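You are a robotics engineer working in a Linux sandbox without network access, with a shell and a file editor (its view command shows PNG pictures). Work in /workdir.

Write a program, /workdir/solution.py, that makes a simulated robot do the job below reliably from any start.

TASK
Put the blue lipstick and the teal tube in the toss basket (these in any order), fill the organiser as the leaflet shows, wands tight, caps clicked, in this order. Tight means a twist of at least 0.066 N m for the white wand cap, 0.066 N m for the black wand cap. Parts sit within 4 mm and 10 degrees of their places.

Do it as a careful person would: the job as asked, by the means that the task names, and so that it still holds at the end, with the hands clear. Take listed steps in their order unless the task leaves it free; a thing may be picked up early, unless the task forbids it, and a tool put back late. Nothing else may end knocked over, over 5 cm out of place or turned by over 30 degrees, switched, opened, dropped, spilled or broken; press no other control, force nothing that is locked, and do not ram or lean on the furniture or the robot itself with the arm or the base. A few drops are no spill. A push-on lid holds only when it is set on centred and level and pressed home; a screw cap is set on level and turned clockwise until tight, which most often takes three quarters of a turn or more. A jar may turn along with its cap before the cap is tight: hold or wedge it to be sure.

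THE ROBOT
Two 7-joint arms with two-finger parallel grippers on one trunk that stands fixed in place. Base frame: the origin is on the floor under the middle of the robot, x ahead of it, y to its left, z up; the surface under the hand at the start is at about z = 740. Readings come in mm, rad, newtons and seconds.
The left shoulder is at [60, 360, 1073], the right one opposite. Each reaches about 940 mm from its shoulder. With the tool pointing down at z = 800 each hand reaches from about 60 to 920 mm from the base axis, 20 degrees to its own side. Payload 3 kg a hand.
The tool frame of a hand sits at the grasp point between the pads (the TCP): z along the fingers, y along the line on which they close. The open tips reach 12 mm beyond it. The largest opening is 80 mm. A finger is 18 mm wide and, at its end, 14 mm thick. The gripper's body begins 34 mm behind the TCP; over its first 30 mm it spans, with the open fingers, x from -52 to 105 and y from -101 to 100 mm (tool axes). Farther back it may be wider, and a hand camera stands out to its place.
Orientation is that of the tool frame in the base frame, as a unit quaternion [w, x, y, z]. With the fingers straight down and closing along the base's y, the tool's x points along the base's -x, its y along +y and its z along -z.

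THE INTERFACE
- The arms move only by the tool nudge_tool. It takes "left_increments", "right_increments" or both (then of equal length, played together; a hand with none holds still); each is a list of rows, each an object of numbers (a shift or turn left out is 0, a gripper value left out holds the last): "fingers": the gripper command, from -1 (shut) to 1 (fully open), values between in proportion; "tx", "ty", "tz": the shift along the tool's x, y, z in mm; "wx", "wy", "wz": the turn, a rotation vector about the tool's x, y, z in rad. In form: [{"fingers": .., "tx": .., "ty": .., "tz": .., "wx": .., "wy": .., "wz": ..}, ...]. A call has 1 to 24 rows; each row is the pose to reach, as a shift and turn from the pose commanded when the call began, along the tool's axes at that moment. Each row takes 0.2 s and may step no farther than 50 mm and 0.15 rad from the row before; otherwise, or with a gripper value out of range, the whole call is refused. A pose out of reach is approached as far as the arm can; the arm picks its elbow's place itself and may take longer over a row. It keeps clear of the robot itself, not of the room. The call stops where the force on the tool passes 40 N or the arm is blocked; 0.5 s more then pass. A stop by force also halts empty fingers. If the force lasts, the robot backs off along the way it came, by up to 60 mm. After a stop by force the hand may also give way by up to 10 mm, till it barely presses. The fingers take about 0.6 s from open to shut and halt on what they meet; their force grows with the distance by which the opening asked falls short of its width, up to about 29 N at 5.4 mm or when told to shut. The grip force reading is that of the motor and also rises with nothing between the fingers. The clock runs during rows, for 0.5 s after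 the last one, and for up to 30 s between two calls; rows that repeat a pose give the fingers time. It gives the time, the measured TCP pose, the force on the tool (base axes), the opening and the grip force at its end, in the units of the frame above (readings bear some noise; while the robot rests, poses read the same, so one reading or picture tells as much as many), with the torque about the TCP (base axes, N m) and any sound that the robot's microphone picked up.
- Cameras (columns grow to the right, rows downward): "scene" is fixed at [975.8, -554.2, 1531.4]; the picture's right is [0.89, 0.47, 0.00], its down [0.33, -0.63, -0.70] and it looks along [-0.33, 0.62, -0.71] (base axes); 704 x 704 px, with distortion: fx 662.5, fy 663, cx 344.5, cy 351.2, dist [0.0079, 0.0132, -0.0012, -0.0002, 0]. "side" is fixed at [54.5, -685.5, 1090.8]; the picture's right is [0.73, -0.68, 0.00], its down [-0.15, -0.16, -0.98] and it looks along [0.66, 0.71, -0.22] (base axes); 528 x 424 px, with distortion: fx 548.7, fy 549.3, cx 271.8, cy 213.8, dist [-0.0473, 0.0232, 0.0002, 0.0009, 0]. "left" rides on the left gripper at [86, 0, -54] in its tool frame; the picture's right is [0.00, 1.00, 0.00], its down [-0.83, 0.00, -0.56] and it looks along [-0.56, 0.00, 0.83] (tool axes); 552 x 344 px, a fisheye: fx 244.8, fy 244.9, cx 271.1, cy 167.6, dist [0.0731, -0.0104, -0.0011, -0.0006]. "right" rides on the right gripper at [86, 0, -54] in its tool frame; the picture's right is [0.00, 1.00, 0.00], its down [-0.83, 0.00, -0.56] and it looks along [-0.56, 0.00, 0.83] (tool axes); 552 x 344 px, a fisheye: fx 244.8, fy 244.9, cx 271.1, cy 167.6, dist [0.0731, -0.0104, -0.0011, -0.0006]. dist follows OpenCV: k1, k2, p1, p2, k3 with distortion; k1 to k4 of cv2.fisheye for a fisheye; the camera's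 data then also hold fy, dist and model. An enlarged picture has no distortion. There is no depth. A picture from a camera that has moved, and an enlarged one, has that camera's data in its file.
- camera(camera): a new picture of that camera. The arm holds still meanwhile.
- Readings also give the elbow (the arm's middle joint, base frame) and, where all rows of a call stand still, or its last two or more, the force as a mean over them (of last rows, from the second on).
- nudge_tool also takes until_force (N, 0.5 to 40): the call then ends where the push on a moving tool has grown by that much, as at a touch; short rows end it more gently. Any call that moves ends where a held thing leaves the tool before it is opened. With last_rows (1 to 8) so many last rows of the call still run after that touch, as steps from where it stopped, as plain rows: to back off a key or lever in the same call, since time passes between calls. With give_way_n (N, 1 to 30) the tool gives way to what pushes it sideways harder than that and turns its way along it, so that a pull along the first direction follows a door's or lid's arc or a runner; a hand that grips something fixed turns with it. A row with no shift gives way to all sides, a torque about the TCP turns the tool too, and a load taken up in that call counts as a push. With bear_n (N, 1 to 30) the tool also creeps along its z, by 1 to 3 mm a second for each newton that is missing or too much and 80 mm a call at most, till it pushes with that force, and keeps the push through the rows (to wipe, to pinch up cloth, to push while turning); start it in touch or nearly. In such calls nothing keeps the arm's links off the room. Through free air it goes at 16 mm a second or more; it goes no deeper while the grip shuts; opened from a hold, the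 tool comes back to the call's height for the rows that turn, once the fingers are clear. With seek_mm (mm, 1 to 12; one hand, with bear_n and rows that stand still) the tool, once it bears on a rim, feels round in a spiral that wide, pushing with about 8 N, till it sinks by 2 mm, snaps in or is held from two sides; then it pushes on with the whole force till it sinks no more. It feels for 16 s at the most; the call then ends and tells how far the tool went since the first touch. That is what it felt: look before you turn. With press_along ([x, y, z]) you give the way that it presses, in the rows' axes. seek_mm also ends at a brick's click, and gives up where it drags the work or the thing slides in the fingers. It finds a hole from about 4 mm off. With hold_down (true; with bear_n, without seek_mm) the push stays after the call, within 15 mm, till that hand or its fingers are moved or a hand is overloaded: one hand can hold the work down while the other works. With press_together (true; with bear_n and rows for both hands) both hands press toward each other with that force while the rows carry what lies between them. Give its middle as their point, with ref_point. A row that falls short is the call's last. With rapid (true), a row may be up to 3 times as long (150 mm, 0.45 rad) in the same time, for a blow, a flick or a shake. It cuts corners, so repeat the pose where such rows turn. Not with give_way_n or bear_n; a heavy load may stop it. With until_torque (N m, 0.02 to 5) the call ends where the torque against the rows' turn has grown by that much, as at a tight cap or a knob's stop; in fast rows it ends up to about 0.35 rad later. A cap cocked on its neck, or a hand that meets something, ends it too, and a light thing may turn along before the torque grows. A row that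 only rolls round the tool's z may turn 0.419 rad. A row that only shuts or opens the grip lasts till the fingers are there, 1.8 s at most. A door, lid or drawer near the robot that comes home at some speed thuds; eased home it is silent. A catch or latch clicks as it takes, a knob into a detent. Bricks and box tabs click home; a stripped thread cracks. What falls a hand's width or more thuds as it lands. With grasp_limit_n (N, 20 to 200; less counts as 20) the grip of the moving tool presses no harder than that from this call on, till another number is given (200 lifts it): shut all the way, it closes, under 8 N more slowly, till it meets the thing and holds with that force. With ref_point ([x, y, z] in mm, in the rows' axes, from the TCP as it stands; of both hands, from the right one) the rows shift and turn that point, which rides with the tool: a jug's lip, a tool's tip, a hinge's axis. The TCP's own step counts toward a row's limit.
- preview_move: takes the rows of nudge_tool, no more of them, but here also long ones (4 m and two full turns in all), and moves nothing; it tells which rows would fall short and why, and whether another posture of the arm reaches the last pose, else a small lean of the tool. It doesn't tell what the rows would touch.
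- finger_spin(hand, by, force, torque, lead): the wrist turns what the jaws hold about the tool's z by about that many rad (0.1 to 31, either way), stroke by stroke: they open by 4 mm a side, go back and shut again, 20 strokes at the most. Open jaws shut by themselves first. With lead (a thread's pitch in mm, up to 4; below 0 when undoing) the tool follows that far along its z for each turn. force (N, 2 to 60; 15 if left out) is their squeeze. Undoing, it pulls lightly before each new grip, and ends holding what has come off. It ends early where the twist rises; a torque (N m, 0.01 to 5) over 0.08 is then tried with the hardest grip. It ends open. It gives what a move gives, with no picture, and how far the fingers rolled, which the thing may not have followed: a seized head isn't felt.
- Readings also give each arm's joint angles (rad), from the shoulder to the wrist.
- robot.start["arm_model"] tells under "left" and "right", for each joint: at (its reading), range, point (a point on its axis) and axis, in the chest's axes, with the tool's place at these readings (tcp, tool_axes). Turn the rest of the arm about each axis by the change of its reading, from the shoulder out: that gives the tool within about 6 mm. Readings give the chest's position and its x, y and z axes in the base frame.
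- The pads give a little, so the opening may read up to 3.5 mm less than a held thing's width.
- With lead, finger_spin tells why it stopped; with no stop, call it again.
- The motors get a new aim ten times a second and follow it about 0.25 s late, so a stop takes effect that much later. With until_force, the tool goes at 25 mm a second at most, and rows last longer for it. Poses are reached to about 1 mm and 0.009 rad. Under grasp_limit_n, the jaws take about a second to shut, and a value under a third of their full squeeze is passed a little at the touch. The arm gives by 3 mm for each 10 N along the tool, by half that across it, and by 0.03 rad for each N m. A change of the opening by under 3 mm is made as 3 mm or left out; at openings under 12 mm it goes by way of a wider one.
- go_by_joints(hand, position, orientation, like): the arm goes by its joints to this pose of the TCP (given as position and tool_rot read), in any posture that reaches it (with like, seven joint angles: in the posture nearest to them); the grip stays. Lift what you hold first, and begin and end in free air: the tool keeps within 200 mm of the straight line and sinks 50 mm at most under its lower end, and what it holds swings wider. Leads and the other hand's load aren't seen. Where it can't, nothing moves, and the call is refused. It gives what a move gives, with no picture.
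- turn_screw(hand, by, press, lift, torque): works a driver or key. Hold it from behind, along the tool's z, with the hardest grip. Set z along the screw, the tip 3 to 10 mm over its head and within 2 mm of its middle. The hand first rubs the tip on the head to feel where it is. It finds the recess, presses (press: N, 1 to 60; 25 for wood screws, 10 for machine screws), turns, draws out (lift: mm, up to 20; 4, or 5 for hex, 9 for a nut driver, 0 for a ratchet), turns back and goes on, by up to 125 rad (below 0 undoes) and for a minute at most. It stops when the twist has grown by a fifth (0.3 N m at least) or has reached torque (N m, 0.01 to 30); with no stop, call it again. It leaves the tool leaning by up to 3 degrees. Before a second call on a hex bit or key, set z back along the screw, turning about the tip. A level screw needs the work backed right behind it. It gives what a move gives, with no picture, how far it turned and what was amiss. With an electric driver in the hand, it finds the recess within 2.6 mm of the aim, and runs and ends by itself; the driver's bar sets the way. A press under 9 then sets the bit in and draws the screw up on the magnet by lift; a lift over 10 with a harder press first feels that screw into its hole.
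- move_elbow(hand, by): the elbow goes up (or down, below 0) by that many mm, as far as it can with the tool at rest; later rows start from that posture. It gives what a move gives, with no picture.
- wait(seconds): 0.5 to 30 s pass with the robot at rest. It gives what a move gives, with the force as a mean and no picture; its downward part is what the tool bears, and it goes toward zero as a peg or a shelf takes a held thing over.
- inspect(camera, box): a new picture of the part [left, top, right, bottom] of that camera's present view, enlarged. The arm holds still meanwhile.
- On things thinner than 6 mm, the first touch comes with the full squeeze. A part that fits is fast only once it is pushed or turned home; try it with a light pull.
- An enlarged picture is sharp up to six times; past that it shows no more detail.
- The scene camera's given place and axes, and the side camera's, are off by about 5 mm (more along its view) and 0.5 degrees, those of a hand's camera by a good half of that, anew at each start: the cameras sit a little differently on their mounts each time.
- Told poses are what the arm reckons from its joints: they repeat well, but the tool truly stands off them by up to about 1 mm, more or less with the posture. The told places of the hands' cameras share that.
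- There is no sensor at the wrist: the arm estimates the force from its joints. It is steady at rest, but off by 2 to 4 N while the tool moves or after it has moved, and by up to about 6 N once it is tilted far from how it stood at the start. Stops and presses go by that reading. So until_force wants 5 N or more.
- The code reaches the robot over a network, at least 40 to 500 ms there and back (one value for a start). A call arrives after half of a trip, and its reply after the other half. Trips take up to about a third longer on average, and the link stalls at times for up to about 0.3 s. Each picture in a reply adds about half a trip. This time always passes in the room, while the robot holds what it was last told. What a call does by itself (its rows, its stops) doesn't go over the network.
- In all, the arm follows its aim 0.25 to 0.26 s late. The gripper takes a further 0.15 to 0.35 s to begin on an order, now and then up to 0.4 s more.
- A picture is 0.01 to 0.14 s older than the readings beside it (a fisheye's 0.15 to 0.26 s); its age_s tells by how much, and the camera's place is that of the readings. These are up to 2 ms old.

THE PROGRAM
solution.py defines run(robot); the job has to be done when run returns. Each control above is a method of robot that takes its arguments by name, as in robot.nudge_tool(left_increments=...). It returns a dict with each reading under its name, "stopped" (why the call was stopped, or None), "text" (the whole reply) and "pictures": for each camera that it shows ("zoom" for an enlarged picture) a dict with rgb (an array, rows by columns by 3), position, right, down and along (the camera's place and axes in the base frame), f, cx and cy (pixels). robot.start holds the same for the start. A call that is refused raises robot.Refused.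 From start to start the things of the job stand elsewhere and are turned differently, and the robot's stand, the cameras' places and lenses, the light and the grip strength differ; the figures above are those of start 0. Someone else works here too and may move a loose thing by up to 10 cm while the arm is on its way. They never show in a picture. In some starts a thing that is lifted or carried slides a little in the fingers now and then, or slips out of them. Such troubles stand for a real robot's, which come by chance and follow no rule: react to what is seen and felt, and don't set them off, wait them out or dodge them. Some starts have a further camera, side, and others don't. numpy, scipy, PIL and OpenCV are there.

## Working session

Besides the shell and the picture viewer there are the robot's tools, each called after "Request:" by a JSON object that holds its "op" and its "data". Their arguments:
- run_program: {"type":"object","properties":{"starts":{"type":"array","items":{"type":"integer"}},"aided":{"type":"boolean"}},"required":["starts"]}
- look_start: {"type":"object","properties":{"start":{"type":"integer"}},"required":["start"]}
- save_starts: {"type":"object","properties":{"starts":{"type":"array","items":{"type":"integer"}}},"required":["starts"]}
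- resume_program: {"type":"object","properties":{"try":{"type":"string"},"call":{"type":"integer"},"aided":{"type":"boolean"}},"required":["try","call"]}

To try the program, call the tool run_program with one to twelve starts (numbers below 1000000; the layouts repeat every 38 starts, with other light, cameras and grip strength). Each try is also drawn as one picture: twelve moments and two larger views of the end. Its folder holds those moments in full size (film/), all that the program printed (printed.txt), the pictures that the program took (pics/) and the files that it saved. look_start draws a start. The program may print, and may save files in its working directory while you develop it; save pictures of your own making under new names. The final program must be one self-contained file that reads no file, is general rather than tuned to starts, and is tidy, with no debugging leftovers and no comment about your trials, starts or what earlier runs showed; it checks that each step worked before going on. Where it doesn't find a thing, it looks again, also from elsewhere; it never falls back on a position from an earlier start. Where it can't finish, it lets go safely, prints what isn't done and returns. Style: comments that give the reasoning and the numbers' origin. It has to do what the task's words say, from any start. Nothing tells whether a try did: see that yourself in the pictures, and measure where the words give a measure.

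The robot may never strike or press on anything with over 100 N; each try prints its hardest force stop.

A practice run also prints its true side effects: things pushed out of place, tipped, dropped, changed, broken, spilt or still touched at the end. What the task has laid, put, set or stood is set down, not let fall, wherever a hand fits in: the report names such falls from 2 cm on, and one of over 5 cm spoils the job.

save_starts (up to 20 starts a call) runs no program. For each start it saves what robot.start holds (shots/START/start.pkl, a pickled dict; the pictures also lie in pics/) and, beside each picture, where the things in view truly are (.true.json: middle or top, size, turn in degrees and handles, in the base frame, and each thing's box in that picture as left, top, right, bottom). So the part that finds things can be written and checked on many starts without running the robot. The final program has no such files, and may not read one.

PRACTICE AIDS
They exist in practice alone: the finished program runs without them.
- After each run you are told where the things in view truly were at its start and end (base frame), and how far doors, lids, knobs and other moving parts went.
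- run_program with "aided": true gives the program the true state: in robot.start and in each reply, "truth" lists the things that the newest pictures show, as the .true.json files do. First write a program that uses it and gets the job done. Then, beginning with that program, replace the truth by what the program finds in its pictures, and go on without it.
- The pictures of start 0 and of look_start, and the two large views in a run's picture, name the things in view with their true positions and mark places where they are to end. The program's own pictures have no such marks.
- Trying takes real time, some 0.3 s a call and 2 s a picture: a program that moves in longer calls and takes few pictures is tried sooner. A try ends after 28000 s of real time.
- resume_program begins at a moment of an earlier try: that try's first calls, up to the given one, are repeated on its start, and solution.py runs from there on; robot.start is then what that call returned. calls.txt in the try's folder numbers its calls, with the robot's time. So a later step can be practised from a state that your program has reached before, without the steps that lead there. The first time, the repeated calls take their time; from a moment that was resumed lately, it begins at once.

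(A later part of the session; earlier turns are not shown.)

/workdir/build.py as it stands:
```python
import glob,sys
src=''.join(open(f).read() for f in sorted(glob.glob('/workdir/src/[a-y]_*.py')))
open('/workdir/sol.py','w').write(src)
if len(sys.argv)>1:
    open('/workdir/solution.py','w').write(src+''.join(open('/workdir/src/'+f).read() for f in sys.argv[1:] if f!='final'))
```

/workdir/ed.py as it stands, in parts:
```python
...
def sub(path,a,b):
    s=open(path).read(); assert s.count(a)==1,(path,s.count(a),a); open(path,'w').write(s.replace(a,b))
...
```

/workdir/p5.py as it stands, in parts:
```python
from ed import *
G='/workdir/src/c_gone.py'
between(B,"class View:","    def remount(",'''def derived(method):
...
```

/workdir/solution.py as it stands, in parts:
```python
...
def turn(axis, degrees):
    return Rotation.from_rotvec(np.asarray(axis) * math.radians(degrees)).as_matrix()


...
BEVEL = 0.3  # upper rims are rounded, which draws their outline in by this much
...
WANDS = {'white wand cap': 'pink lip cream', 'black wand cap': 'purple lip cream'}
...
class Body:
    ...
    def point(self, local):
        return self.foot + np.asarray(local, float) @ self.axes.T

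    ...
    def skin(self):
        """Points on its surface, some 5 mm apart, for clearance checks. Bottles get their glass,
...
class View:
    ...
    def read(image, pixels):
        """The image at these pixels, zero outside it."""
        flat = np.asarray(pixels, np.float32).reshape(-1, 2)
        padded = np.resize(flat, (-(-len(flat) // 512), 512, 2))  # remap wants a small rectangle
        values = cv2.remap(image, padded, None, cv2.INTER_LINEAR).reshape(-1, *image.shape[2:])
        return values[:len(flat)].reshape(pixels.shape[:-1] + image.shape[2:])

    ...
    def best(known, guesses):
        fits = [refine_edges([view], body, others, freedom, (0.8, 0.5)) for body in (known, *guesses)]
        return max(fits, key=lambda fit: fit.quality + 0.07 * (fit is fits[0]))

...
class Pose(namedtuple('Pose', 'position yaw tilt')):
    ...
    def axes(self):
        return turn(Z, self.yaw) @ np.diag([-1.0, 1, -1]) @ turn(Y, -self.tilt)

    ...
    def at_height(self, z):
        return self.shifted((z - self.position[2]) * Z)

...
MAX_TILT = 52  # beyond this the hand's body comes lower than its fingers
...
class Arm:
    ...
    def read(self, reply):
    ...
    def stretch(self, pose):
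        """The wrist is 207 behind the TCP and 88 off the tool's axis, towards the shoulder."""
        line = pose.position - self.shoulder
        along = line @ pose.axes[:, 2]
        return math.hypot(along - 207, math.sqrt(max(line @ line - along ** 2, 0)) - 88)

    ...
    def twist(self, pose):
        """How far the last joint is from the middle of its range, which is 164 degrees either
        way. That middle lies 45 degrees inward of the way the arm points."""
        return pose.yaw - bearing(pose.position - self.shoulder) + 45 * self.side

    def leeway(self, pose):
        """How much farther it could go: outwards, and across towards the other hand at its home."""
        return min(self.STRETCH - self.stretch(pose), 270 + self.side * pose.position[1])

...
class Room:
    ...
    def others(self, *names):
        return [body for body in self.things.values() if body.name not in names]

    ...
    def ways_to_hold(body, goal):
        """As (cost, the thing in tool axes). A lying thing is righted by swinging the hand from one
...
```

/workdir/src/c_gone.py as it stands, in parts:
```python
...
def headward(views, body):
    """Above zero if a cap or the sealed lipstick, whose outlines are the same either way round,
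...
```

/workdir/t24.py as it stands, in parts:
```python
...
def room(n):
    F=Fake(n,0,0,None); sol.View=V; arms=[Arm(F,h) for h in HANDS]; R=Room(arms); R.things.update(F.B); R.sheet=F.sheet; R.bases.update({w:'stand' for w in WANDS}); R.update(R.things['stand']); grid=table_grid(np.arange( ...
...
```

```bash
cd /workdir; awk 'NR%5==0' mon.txt | tail -20; ls runs/034_start200; ls runs/034_start200/film
```

```text
22:18:08 507 3477 | 114 113 17 14 14 13 4 4  | 1.09
22:19:48 752 3232 | 244 244 17 15 15 13 4 4  | 0.99
22:21:28 838 3146 | 341 244 17 15 15 13 4 4  | 0.64
22:23:08 813 3170 | 308 244 17 15 15 13 4 4  | 0.35
22:24:48 818 3166 | 308 244 16 15 15 13 4 4  | 0.30
22:26:29 831 3152 | 349 244 17 15 15 13 4 4  | 0.32
22:28:09 831 3152 | 349 244 17 15 15 13 4 4  | 0.20
22:29:49 830 3153 | 349 244 17 15 15 13 4 4  | 0.13
22:31:29 830 3153 | 349 244 17 15 15 13 4 4  | 0.14
22:33:09 835 3149 | 349 244 17 15 15 13 4 4  | 0.19
22:34:49 834 3150 | 349 244 16 15 15 13 4 4  | 0.40
22:36:29 656 3328 | 349 16 15 15 13 4 4 3  | 0.21
22:38:09 650 3334 | 349 15 15 13 4 4 3 3  | 0.04
22:39:49 363 3621 | 15 15 13 4 3 3 3 2  | 0.00
calls.txt
film
film.png
pics
printed.txt
solution.py
00_0s.png
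01_41s.png
02_93s.png
03_159s.png
04_227s.png
05_324s.png
06_503s.png
07_691s.png
08_856s.png
09_999s.png
10_1229s.png
11_1378s.png
```

View /workdir/runs/034_start201/film.png

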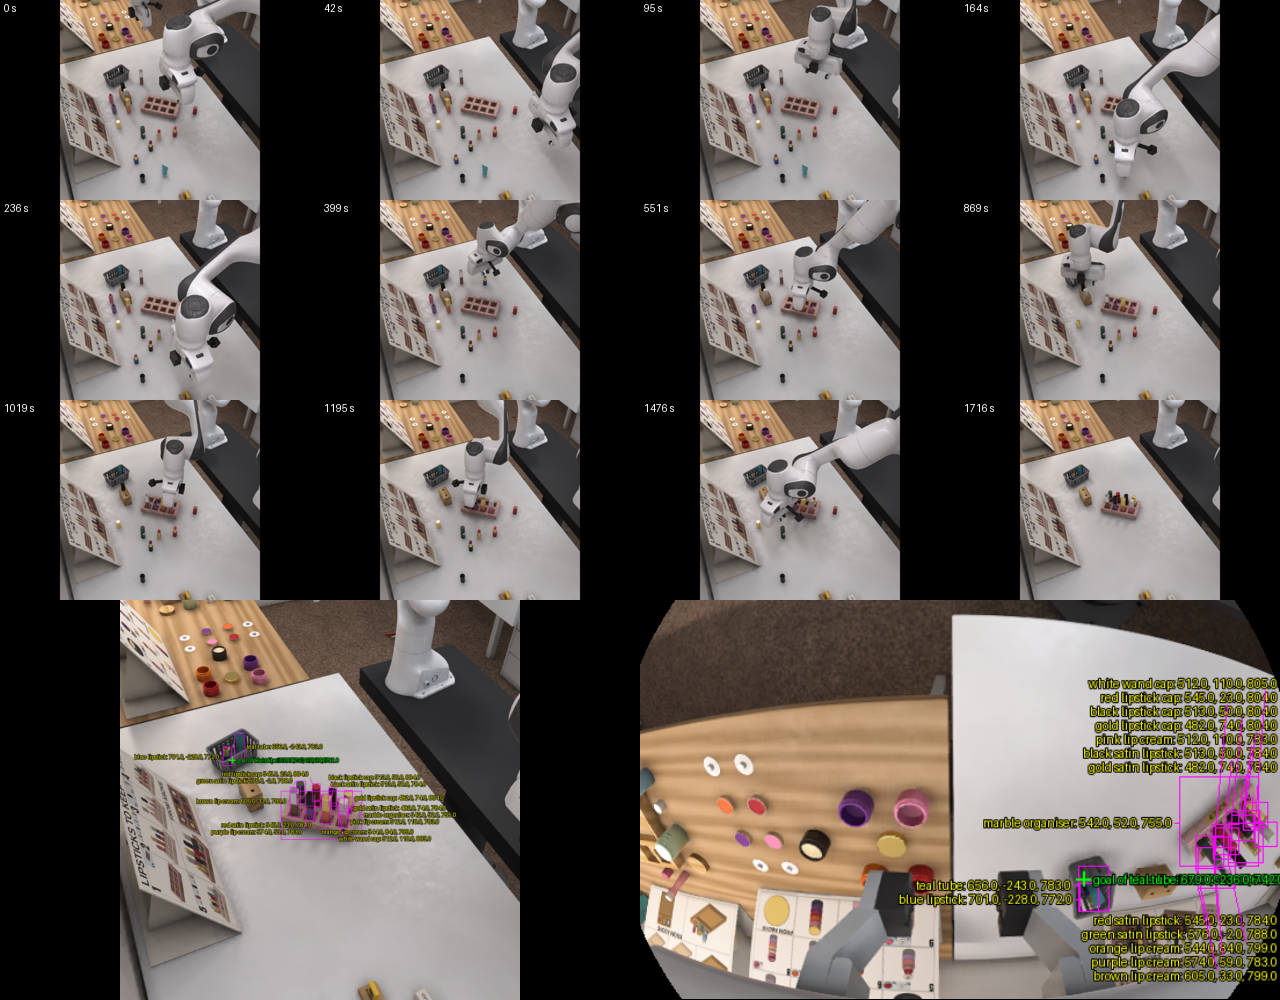

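```bash
cd /workdir; awk 'length>120 {print FILENAME": "FNR": "length}' src/[a-f]_*.py; python - <<'E'
import ast,re,collections
s=open('/workdir/solution.py').read()
t=ast.parse(s)
names=collections.Counter(re.findall(r'[A-Za-z_][A-Za-z_0-9]*',re.sub(r'#.*','',s)))
defs=[]
for n in ast.walk(t):
    if isinstance(n,(ast.FunctionDef,ast.ClassDef)): defs.append(n.name)
    if isinstance(n,ast.Name) and isinstance(n.ctx,ast.Store): defs.append(n.id)
    if isinstance(n,ast.Attribute) and isinstance(n.ctx,ast.Store): defs.append(n.attr)
    if isinstance(n,ast.alias): defs.append((n.asname or n.name))
    if isinstance(n,ast.arg): defs.append(n.arg)
print(sorted({d for d in defs if names[d]<2}))
# unused locals
for f in ast.walk(t):
    if isinstance(f,ast.FunctionDef):
        st={n.id for n in ast.walk(f) if isinstance(n,ast.Name) and isinstance(n.ctx,ast.Store)}|{a.arg for a in f.args.args}
        ld={n.id for n in ast.walk(f) if isinstance(n,ast.Name) and isinstance(n.ctx,ast.Load)}
        u=st-ld-{'_','self'}
        if u: print(f.name,u)
E
grep -n -i -E "trial|start [0-9]|earlier run|debug|TODO|aided|truth" solution.py
```

```text
src/a_things.py: 235: 121
src/a_things.py: 275: 122
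src/c_gone.py: 77: 134
src/c_gone.py: 117: 125
src/c_gone.py: 119: 127
src/c_gone.py: 135: 138
src/c_gone.py: 137: 132
src/c_gone.py: 138: 131
src/c_gone.py: 139: 122
src/d_arm.py: 119: 123
src/d_arm.py: 131: 127
src/e_plan.py: 213: 128
src/e_plan.py: 289: 126
src/e_plan.py: 310: 133
src/e_plan.py: 312: 128
src/e_plan.py: 335: 137
src/e_plan.py: 374: 128
src/f_job.py: 80: 122
src/f_job.py: 134: 122
src/f_job.py: 154: 123
src/f_job.py: 165: 128
src/f_job.py: 166: 121
src/f_job.py: 173: 126
[]
find_standing {'other'}
1466:        to where it can be taken, as (plan, shift). They start 20 mm off its end, 3 mm up, or 13
```

```bash
cd /workdir; grep -n -E "TROUBLE|!!|~~|DROP|search|anyhow|found|push|drag|unwind|Trace|black wand" runs/033_start117/log.txt | cut -c1-220 | tail -40; cat t48.py; cat src/z_drop4.txt
```

```text
362:    #407 examine black wand cap q 0.73 shift [ 0.1  0.1 -0. ] 
369:  DROP #412 black wand cap row 7 of 18 from foot [ 696.4 -236.   807.1] to hand [619.6, -129.5, 949.0]
371:  TROUBLE #413 the black wand cap slipped out of the fingers
394:  search black wand cap 0 {'name': 'black wand cap', 'centre': [692.0, -108.0, 749.0], 'size': [19.0, 19.0, 86.0], 'yaw': -62.0, 'tilt': 90, 'foot_top_z': [740.0, 759.0]}
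400:    #471 anyhow black wand cap [582.  -75.8 833.7] 1 q 0.29 lean 0 [579.5 -77.2 808.7] err [-112.5   30.8   59.7] dyaw -26 ttilt 90
406:    #484 anyhow black wand cap [ 662. -128.  760.] 0 q 0.52 lean 90 [ 691.8 -108.2  749.7] err [-0.2 -0.2  0.7] dyaw -0 ttilt 90
407:  searched black wand cap None err [-0.2 -0.2  0.7] dyaw -0 ttilt 90
408:  found [797.  -2. 740.] missing [] [('black wand cap', None, 'lean 90', 'err [-0.2 -0.2  0.7] dyaw -0 ttilt 90')]
409:== #484 t=964 black wand cap
410:  push black wand cap
411:  TROUBLE #484 no hand can get at the black wand cap
435:  search black wand cap 0 {'name': 'black wand cap', 'centre': [692.0, -108.0, 749.0], 'size': [19.0, 19.0, 86.0], 'yaw': -62.0, 'tilt': 90, 'foot_top_z': [740.0, 759.0]}
441:    #543 anyhow black wand cap [ 697.4 -236.5  820. ] 1 q 0.15 lean 90 [ 683.6 -189.5  779.7] err [ -8.4 -81.5  30.7] dyaw -1 ttilt 90
447:    #556 anyhow black wand cap [582.  -75.8 833.7] 1 q 0.36 lean 44 [603.5 -94.  826.1] err [-88.5  14.   77.1] dyaw -33 ttilt 90
453:    #569 anyhow black wand cap [ 669.7 -119.8  749.7] 1 q 0.52 lean 90 [ 691.7 -108.   749.7] err [-0.3 -0.   0.7] dyaw -0 ttilt 90
459:    #582 anyhow black wand cap [ 666. -128.  760.] 0 q 0.52 lean 90 [ 691.7 -107.8  749.7] err [-0.3  0.2  0.7] dyaw -1 ttilt 90
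465:    #595 anyhow black wand cap [ 578. -300.  780.] 0 q 0.28 lean 90 [ 583.2 -302.2  790.3] err [-108.8 -194.2   41.3] dyaw -29 ttilt 90
472:    #609 anyhow black wand cap [638. -80. 810.] 0 q 0.35 lean 69 [646.9 -53.4 783.5] err [-45.1  54.6  34.5] dyaw -29 ttilt 90
479:    #624 anyhow black wand cap [ 610. -276.  810.] 0 q 0.30 lean 134 [ 620.6 -290.6  816.1] err [ -71.4 -182.6   67.1] dyaw 34 ttilt 90
480:  searched black wand cap None err [-0.3 -0.   0.7] dyaw -0 ttilt 90
481:  found [797.  -2. 740.] missing [] [('black wand cap', None, 'lean 90', 'err [-0.3 -0.   0.7] dyaw -0 ttilt 90')]
482:== #624 t=1333 black wand cap
483:  push black wand cap
484:  TROUBLE #624 no hand can get at the black wand cap
507:  search black wand cap 0 {'name': 'black wand cap', 'centre': [692.0, -108.0, 749.0], 'size': [19.0, 19.0, 86.0], 'yaw': -62.0, 'tilt': 90, 'foot_top_z': [740.0, 759.0]}
513:    #682 anyhow black wand cap [ 697.4 -236.5  820. ] 1 q 0.14 lean 90 [ 673.7 -247.5  779.7] err [ -18.3 -139.5   30.7] dyaw -8 ttilt 90
519:    #695 anyhow black wand cap [ 669.6 -119.6  749.7] 1 q 0.50 lean 90 [ 692.1 -108.   749.7] err [ 0.1 -0.   0.7] dyaw -1 ttilt 90
525:    #708 anyhow black wand cap [ 666. -128.  760.] 0 q 0.51 lean 90 [ 691.8 -107.9  749.7] err [-0.2  0.1  0.7] dyaw -1 ttilt 90
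531:    #721 anyhow black wand cap [ 638. -288.  790.] 0 q 0.28 lean 128 [ 627.5 -295.2  813. ] err [ -64.5 -187.2   64. ] dyaw -41 ttilt 90
538:    #735 anyhow black wand cap [ 606. -264.  750.] 0 q 0.28 lean 171 [ 601.7 -270.3  792.2] err [ -90.3 -162.3   43.2] dyaw 34 ttilt 90
540:  unwind #737 right [-0.216, -0.78, -0.267, 2.85, -0.211, 1.063, -0.302] []
547:    #751 anyhow black wand cap [ 602. -316.  800.] 0 q 0.24 lean 91 [ 581.4 -311.2  801.5] err [-110.6 -203.2   52.5] dyaw -28 ttilt 90
553:    #764 anyhow black wand cap [582.  -75.8 833.7] 1 q 0.30 lean 52 [586.  -64.1 826.8] err [-106.    43.9   77.8] dyaw -40 ttilt 90
554:  searched black wand cap None err [-0.2  0.1  0.7] dyaw -1 ttilt 90
555:  found [797.  -2. 740.] missing [] [('black wand cap', None, 'lean 90', 'err [-0.2  0.1  0.7] dyaw -1 ttilt 90')]
556:== #764 t=1694 black wand cap
557:  push black wand cap
558:  TROUBLE #764 no hand can get at the black wand cap
582:  search black wand cap 0 {'name': 'black wand cap', 'centre': [692.0, -108.0, 749.0], 'size': [19.0, 19.0, 86.0], 'yaw': -62.0, 'tilt': 90, 'foot_top_z': [740.0, 759.0]}
588:    #823 anyhow black wand cap [582.  -75.8 833.7] 1 q 0.32 lean 42 [604.6 -93.  823.2] err [-87.4  15.   74.2] dyaw -32 ttilt 90
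from t43 import *
import t24,sol
def load(a):
    if ':' in a:
        run,n=a.split(':'); k=[k for k in kept(run) if k['tag']=='anyhow' and k['n']==int(n)][0]; N=int(run.split('start')[1]); name=k['bodies'][0][0]
        T={x[0]:Body(*x) for x in k['others']+k['bodies']}; bases=None
    else:
        N,name,T,bases=pickle.load(open('v/nogrip%s.pkl'%a,'rb')); T={n:Body(n,*x) for n,x in T.items()}
    v=sol.View; F_,R=t24.room(N); sol.View=v; R.things.clear(); R.things.update(T); R.bases=bases or {}
    if not bases:
        for m in ORDER:
            if m in T: R.admit(T[m])
    return R,name
PL=lambda p:'%s yaw %.0f tilt %.0f cost %.1f'%(p.arm.hand,p.pose.yaw,p.pose.tilt,p.cost) if p.arm else 'none'
if __name__=='__main__':
  for a in sys.argv[1:]:
    R,n=load(a); t0=time.time(); g,p=R.route(n); print(a,n,'route',g.base,g.lean,PL(p),'%.0fs'%(time.time()-t0),flush=True)
    if p.cost>HARD: bl=R.blockers(n,lambda r:r.route(n)[1].cost); print('  blockers',bl,'%.0fs'%(time.time()-t0),flush=True)
    if p.cost==math.inf and not bl:
        p,s=R.best_push(n); print('  push',PL(p),s,'%.0fs'%(time.time()-t0),flush=True)
        if p.cost>HARD: print('  blockers',R.blockers(n,lambda r:r.best_push(n)[0].cost),'%.0fs'%(time.time()-t0),flush=True)
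EXTRA.append(lambda spy,keep:setattr(spy,'drop',lambda n:0 if n in spy.drops or len(spy.drops)>2 else 0.01 if 'tube' in n or 'blue' in n else 0.02 if 'cream' in n else 0.03))
```

```bash
cd /workdir; ls runs/033_start117/pics | sed -n '1,400p' | grep -E "^(47[5-9]|48[0-9])_" | head -20; ls runs/033_start117/pics | tail -5; sed -n 1,12p runs/033_start117/log.txt | cut -c1-400; cat t24.py | head -40; cat t52.py
```

```text
476_left.json
476_left.png
480_left.json
480_left.png
483_left.json
483_left.png
486_left.json
486_left.png
879_zoom.png
882_zoom.json
882_zoom.png
886_zoom.json
886_zoom.png
      #2 l 3 rows  f=1.00 [647.4, 200.6, 1062.8] y0 F [0.0, 0.0, 0.0] M -0.01 gap 80.1 J 0.2 0.1 -0.0 0.3 e1368 
      #3 l 1 rows   [647.7, 200.7, 1063.6] y0 F [-0.2, -1.9, 0.0] M -0.02 gap 80.1 J 0.2 0.1 -0.0 0.3 e1368 
      #4 l 3 rows  f=1.00 [647.7, 200.7, 1063.5] y0 F [-0.3, -1.9, 0.1] M -0.02 gap 80.1 J 0.2 0.1 -0.0 0.3 e1368 
      #5 r 12 rows   [329.6, -500.1, 1030.6] y0 F [0.6, 0.5, -0.8] M -0.02 gap 80.1 J -0.2 -0.3 -0.2 -0.3 e1354 
      #6 l 10 rows   [469.7, 130.0, 1000.5] y0 F [0.9, -1.3, -1.9] M -0.18 gap 80.1 J 0.3 0.2 0.0 0.5 e1396 
      #9 l 11 rows   [700.2, 129.5, 999.4] y0 F [-0.5, 0.5, -0.8] M -0.1 gap 80.1 J 0.2 0.1 -0.1 0.4 e1317 
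      #12 l 17 rows   [750.4, 330.2, 1000.5] y-90 F [2.0, -3.0, 1.8] M 0.02 gap 80.1 J -0.2 0.3 -0.2 -1.4 e1308 
      #15 l 24 rows   [749.1, 330.0, 999.5] y75 F [2.8, -1.4, -0.2] M 0.01 gap 80.1 J 0.2 -0.2 0.1 1.3 e1311 
      #16 l 5 rows   [750.6, 330.5, 1000.1] y90 F [-0.8, -2.7, -1.4] M -0.07 gap 80.1 J 0.2 -0.2 0.1 1.5 e1308 
      #19 l 17 rows   [699.8, 439.3, 1000.0] y0 F [0.3, -2.0, -0.1] M 0.03 gap 80.1 J -0.1 -0.0 0.0 -0.1 e1341 
      #22 l 11 rows   [469.5, 440.7, 1001.4] y-0 F [0.1, -0.5, 0.7] M -0.15 gap 80.1 J -0.1 -0.1 -0.0 -0.2 e1398 
      #25 r 3 rows  f=1.00 [329.5, -500.2, 1030.6] y0 F [0.5, -0.2, -0.3] M 0.04 gap 80.1 J -0.2 -0.3 -0.2 -0.3 e1354 
from mock import *
np.set_printoptions(precision=1,suppress=True)
def room(n):
    F=Fake(n,0,0,None); sol.View=V; arms=[Arm(F,h) for h in HANDS]; R=Room(arms); R.things.update(F.B); R.sheet=F.sheet; R.bases.update({w:'stand' for w in WANDS}); R.update(R.things['stand']); grid=table_grid(np.arange(370,900,10.),np.arange(-350,500,10.)).reshape(-1,3); R.clear=grid[~under_leaflet(F.leaflet,grid,40)]; return F,R
def brute(R,name,grips,skip=()):
    b=R.things[name]; pts=R.nearby(b.foot,name,*skip); out=[]
    for arm in R.arms:
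        for grip in grips:
            best=(-99,)
            for tilt in range(-60,61,3):
                for ahead in(0,4,8):
                    h=in_hand(name,grip,tilt,ahead*np.sign(tilt))
                    for yaw in range(-270,270,4):
                        p=holding(h,b.foot,yaw)
                        if arm.reaches(p):
                            c=clearances(p,hand_boxes(opening(b,p) if grip<66 else 18),pts).min()
                            if c>best[0]: best=(round(c,1),'tilt',tilt,'ahead',ahead,'yaw',yaw,'skew',round(wrap(yaw-b.yaw,90)),'str',round(arm.stretch(p)))
            print('  ',arm.hand,grip,skip,best)
if __name__=='__main__':
  for n in map(int,sys.argv[1:]):
    F,R=room(n); print(n,R.things['purple lip cream'].foot,R.things['stand'].foot)
    for x in('pink lip cream','orange lip cream'): R.forget(x)
    brute(R,'purple lip cream',(62,69)); brute(R,'purple lip cream',(62,),('white wand cap',))
from t48 import *
R,n=load('030_start107:385'); R.things.pop('black cap',None)
k=[k for k in kept('030_start107') if k['tag']=='anyhow' and k['n']==405][0]; R.things['black cap']=Body(*k['bodies'][0])
print(R.sheet[:,0].min(),{m:b.middle.round() for m,b in R.things.items()})
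b=R.things[n]; goal=R.free_spot(n,180); print(goal)
ways=[(c,h) for c,h in R.ways_to_hold(b,goal) if abs(abs(tilt_for(h.axes[:,2]))-b.lean)<MAX_TILT]
for c,h in ways:
    print('%.1f'%c,'grip %.0f'%(-h.foot@h.axes[:,2]),'tilt %.0f'%tilt_for(h.axes[:,2]),[('%.1f'%R.best_place(a,h,goal).cost,'%.1f'%R.best_pick(a,b,h,45).cost,'%.1f'%R.without(*[m for m in R.loose() if m!=n]).best_pick(a,b,h,45).cost) for a in R.arms])
t0=time.time(); g,p=R.route(n); print(g,PL(p),time.time()-t0); bl=R.blockers(n,lambda r:r.route(n)[1].cost); print(bl,time.time()-t0)
for m in bl:
    print(m,PL(R.aside(m)[1])); g=R.aside(m)[0]; R.things[m]=g.body(m)
g,p=R.route(n); print(g,PL(p)); R.things[n]=g.body(n); g,p=R.route(n); print(g,PL(p))
```

```bash
cd /workdir; ls runs/033_start117/pics | tr '\n' ' ' | cut -c1-200; python - <<'E'
import glob,cv2,numpy as np
fs=sorted(glob.glob('/workdir/runs/033_start117/pics/*.png'))
sel=[f for f in fs if 520<int(f.split('/')[-1][:3])<560]
print(sel)
ims=[cv2.resize(cv2.imread(f),(400,400)) for f in sel[:12]]
while len(ims)%4: ims.append(np.zeros((400,400,3),np.uint8))
cv2.imwrite('/workdir/v/a.png',np.vstack([np.hstack(ims[i:i+4]) for i in range(0,len(ims),4)]))
E
```

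```text
000_left.json 000_left.png 000_right.json 000_right.png 000_scene.json 000_scene.png 000_side.json 000_side.png 009_left.json 009_left.png 013_left.json 013_left.png 017_left.json 017_left.png 022_lef
['/workdir/runs/033_start117/pics/521_zoom.png', '/workdir/runs/033_start117/pics/525_zoom.png', '/workdir/runs/033_start117/pics/528_zoom.png', '/workdir/runs/033_start117/pics/531_zoom.png', '/workdir/runs/033_start117/pics/535_zoom.png', '/workdir/runs/033_start117/pics/545_left.png', '/workdir/runs/033_start117/pics/548_left.png', '/workdir/runs/033_start117/pics/551_left.png', '/workdir/runs/033_start117/pics/555_left.png', '/workdir/runs/033_start117/pics/558_left.png']
```

View /workdir/v/a.png

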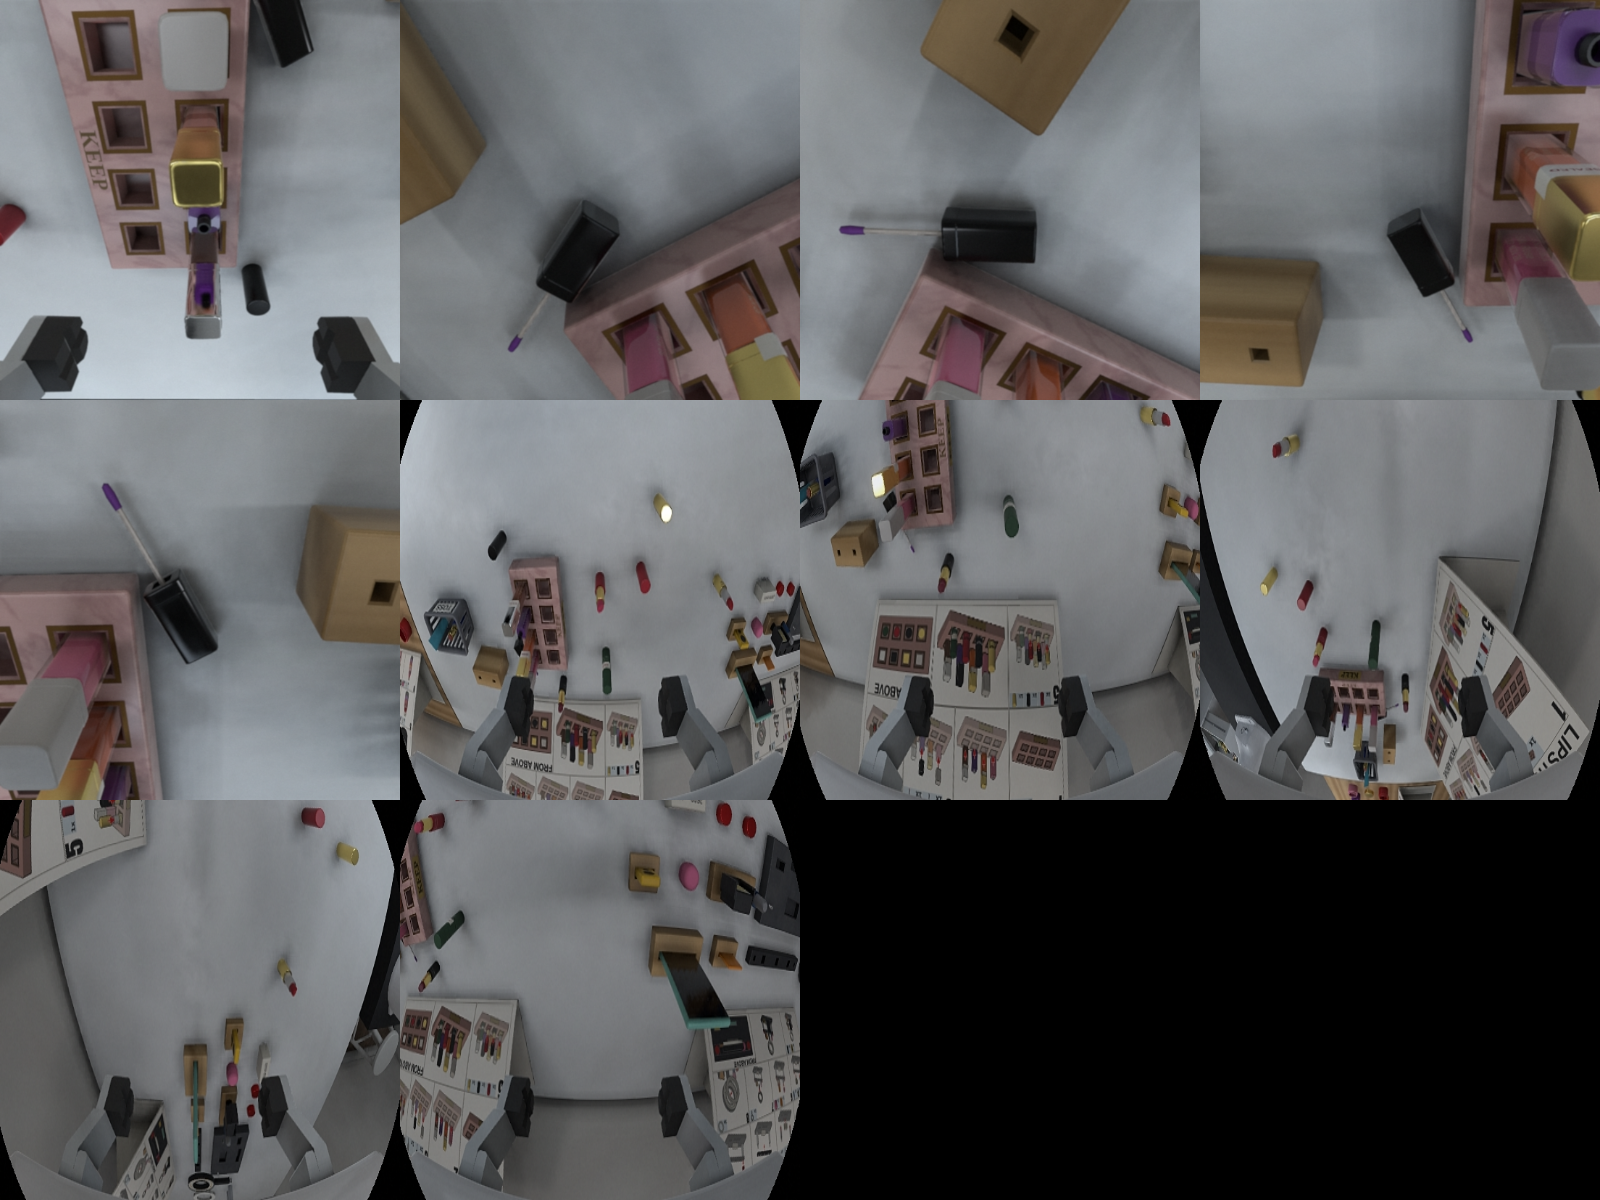

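```bash
cd /workdir; cp solution.py v/before.py; mkdir -p src_v3; cp src/* src_v3/; awk 'length>120 {print FILENAME":"FNR":"$0}' src/[a-f]_*.py; cat ed.py
```

```text
src/a_things.py:235:            for z, half, bevel, back, near in ((part.z0, part.foot, 0, 'f', 'f'), (part.z1, part.head, BEVEL, 'b', 'n')):
src/a_things.py:275:    return Body(name, np.add(place, (GIRTH + 18 * math.sin(math.radians(droop))) * Z), turn(Z, yaw) @ turn(Y, 90 + droop))
src/c_gone.py:77:    feet = random.choice(cube, (groups, count), p=weight / weight.sum()) - random.uniform(part.z0, part.z1, (groups, count, 1)) * axes
src/c_gone.py:117:            side = body.point(9.9 * ring[ring @ unit(sight * (1, 1, 0)) > 0.5, None] + np.outer(np.arange(12, 64.1, 0.5), Z))
src/c_gone.py:119:            rough = np.minimum(abs(light[:, :-4] + light[:, 4:] - 2 * light[:, 2:-2]), 0.3) * (shown & shown[:, ::-1])[:, 2:-2]
src/c_gone.py:135:    square = [fit_resting(views, body, others, 3, 180 * (body.lean < 1) + 4) for body in guesses + [settled(fit.body) for fit in leaning]]
src/c_gone.py:137:    scores = agreement(clear, name, np.array([fit.body.foot for fit in fits]), np.array([fit.body.axes[:, 2] for fit in fits]), 1.5)
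src/c_gone.py:138:    best = fits[np.argmax([fit.quality + score / 2 + 0.1 * (i < len(square)) for i, (fit, score) in enumerate(zip(fits, scores))])]
src/c_gone.py:139:    if len(best.body.kind.parts) == 1 and headward(clear, best.body) < -0.3 * best.body.axes[2, 2]:  # upright is likelier
src/d_arm.py:119:        return (x * ahead[0] + y * ahead[1]) * math.sin(slope) - z * math.cos(slope) + abs(x * ahead[1] - y * ahead[0]) / 2
src/d_arm.py:131:        return abs(pose.tilt) < MAX_TILT and abs(self.twist(pose)) < 158 and self.stretch(pose) > 260 and self.leeway(pose) > 0
src/e_plan.py:213:                yield 2.5, in_hand(body.name, 58.7 + 12 * math.cos(math.radians(tilt)) + 9 * math.sin(math.radians(tilt)), tilt)
src/e_plan.py:289:                    cost += max(self.cost(arm, pose.shifted(s * PULL * way), gap, points, pose.position) for s in (0, 0.5, 1))
src/e_plan.py:310:            for up, off, arm, t, tilt in itertools.product((3, 13), (0, -6, 6), self.arms, range(-450, 271, 45), range(-45, 46, 15)):
src/e_plan.py:312:                pose = pose.shifted(-6 * pose.axes[:, 2]).at_height(body.skin[:, 2].min() + up - depths(pose, hand_boxes(0))[0])
src/e_plan.py:335:            costs = (cost + room.best_place(arm, held, goal).cost for cost, held in self.ways_to_hold(placed, goal) for arm in self.arms)
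src/e_plan.py:374:        plans = [Plan(self.cost(arm, pose, 40, points, watched) + arms.index(arm), arm, pose) for arm in arms for pose in poses]
src/f_job.py:80:            arm.white = np.median([view.picture['rgb'][60:220:4, 100:450:4] for view in taken], (0, 1, 2))  # mostly table
src/f_job.py:134:        for name, (score, body) in find_standing(views, [name for name in doubtful if name not in WANDS], places).items():
src/f_job.py:154:        seen = (area_in_basket(view, name, basket) > 30 for view in self.looks_at('basket', basket.middle, basket.skin, 3))
src/f_job.py:165:        leads = [(body.point((part.z0 + part.z1) / 2 * Z), [body]) for body in guesses + known] + [(spot, []) for spot in spots]
src/f_job.py:166:        leads.sort(key=lambda lead: any(body in known and not body.lying and np.linalg.norm((body.foot - near)[:2]) > 120
src/f_job.py:173:                best = max(best, fit_anyhow(close, name, spot, poses, room.others(), room.sheet), key=lambda fit: fit.quality)
A,B,C,D,E,F=['/workdir/src/'+n for n in ('a_things.py','b_see.py','c_find.py','d_arm.py','e_plan.py','f_job.py')]; ZD='/workdir/src/z_dev.py'
def sub(path,a,b):
    s=open(path).read(); assert s.count(a)==1,(path,s.count(a),a); open(path,'w').write(s.replace(a,b))
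def between(path,a,b,new):
    s=open(path).read(); i=s.index(a); j=s.index(b,i) if b else len(s); open(path,'w').write(s[:i]+new+s[j:])
```

```bash
cd /workdir; cat > p15.py <<'E'
from ed import *
G='/workdir/src/c_gone.py'
sub(A,"""in ((part.z0, part.foot, 0, 'f', 'f'), (part.z1, part.head, BEVEL, 'b', 'n')):""",
"""in ((part.z0, part.foot, 0, 'f', 'f'),
                                               (part.z1, part.head, BEVEL, 'b', 'n')):""")
sub(A,"""math.radians(droop))) * Z), turn(Z, yaw) @""","""math.radians(droop))) * Z),
                turn(Z, yaw) @""")
sub(G,"""    feet = random.choice(cube, (groups, count), p=weight / weight.sum()) - random.uniform(part.z0, part.z1, (groups, count, 1)) * axes""",
"""    feet = (random.choice(cube, (groups, count), p=weight / weight.sum())
            - random.uniform(part.z0, part.z1, (groups, count, 1)) * axes)""")
sub(G,"""> 0.5, None] + np.outer(""","""> 0.5, None]
                              + np.outer(""")
sub(G,"""rough = np.minimum(abs(light[:, :-4] + light[:, 4:] - 2 * light[:, 2:-2]), 0.3) * (shown & shown[:, ::-1])[:, 2:-2]""",
"""rough = (np.minimum(abs(light[:, :-4] + light[:, 4:] - 2 * light[:, 2:-2]), 0.3)
                     * (shown & shown[:, ::-1])[:, 2:-2])""")
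sub(G,"""+ 4) for body in guesses""","""+ 4)
              for body in guesses""")
sub(G,"""for fit in fits]), np.array([fit.body.axes""","""for fit in fits]),
                       np.array([fit.body.axes""")
sub(G,"""(i < len(square)) for i,""","""(i < len(square))
                           for i,""")
sub(G,"""    if len(best.body.kind.parts) == 1 and headward(clear, best.body) < -0.3 * best.body.axes[2, 2]:  # upright is likelier""",
"""    # Of the two ways round, upright is the likelier.
    if len(best.body.kind.parts) == 1 and headward(clear, best.body) < -0.3 * best.body.axes[2, 2]:""")
sub(D,"""return (x * ahead[0] + y * ahead[1]) * math.sin(slope) - z * math.cos(slope) + abs(x * ahead[1] - y * ahead[0]) / 2""",
"""return ((x * ahead[0] + y * ahead[1]) * math.sin(slope) - z * math.cos(slope)
                + abs(x * ahead[1] - y * ahead[0]) / 2)""")
sub(D,"""return abs(pose.tilt) < MAX_TILT and abs(self.twist(pose)) < 158 and self.stretch(pose) > 260 and self.leeway(pose) > 0""",
"""return (abs(pose.tilt) < MAX_TILT and abs(self.twist(pose)) < 158
                and self.stretch(pose) > 260 and self.leeway(pose) > 0)""")
sub(E,"""math.cos(math.radians(tilt)) + 9 * math.sin(math.radians(tilt)), tilt)""","""math.cos(math.radians(tilt))
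                                   + 9 * math.sin(math.radians(tilt)), tilt)""")
sub(E,"""points, pose.position) for s in (0, 0.5, 1))""","""points, pose.position)
                                for s in (0, 0.5, 1))""")
sub(E,"""(0, -6, 6), self.arms, range(-450""","""(0, -6, 6), self.arms,
                                                           range(-450""")
sub(E,""".at_height(body.skin[:, 2].min() + up - depths""",""".at_height(
                    body.skin[:, 2].min() + up - depths""")
sub(E,"""goal).cost for cost, held in self.ways_to_hold(placed""","""goal).cost
                     for cost, held in self.ways_to_hold(placed""")
sub(E,"""arm, pose) for arm in arms for pose in poses]""","""arm, pose)
                 for arm in arms for pose in poses]""")
sub(F,"""            arm.white = np.median([view.picture['rgb'][60:220:4, 100:450:4] for view in taken], (0, 1, 2))  # mostly table""",
"""            # The middle of these pictures is mostly table.
            arm.white = np.median([view.picture['rgb'][60:220:4, 100:450:4] for view in taken], (0, 1, 2))""")
sub(F,"""if name not in WANDS], places).items():""","""if name not in WANDS],
                                                 places).items():""")
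sub(F,"""> 30 for view in self.looks_at""","""> 30
                for view in self.looks_at""")
sub(F,"""leads = [(body.point((part.z0 + part.z1) / 2 * Z), [body]) for body in guesses + known] + [(spot, []) for spot in spots]
        leads.sort(key=lambda lead: any(body in known and not body.lying and np.linalg.norm((body.foot - near)[:2]) > 120
                                        for body in lead[1]))""",
"""leads = ([(body.point((part.z0 + part.z1) / 2 * Z), [body]) for body in guesses + known]
                 + [(spot, []) for spot in spots])
        # It will hardly stand in a known place that is far from where it was lost, so those come last.
        leads.sort(key=lambda lead: any(body in known and not body.lying
                                        and np.linalg.norm((body.foot - near)[:2]) > 120 for body in lead[1]))""")
sub(F,"""room.others(), room.sheet), key=lambda fit: fit.quality)""","""room.others(), room.sheet),
                           key=lambda fit: fit.quality)""")
E
python p15.py && python build.py final && python - <<'E'
import ast
print(ast.dump(ast.parse(open('/workdir/solution.py').read()))==ast.dump(ast.parse(open('/workdir/v/before.py').read())))
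E
awk 'length>120' solution.py | wc -l; md5sum solution.py
```

```text
True
0
88ded1001586a97e0ad667c1ff4e381c  solution.py
```

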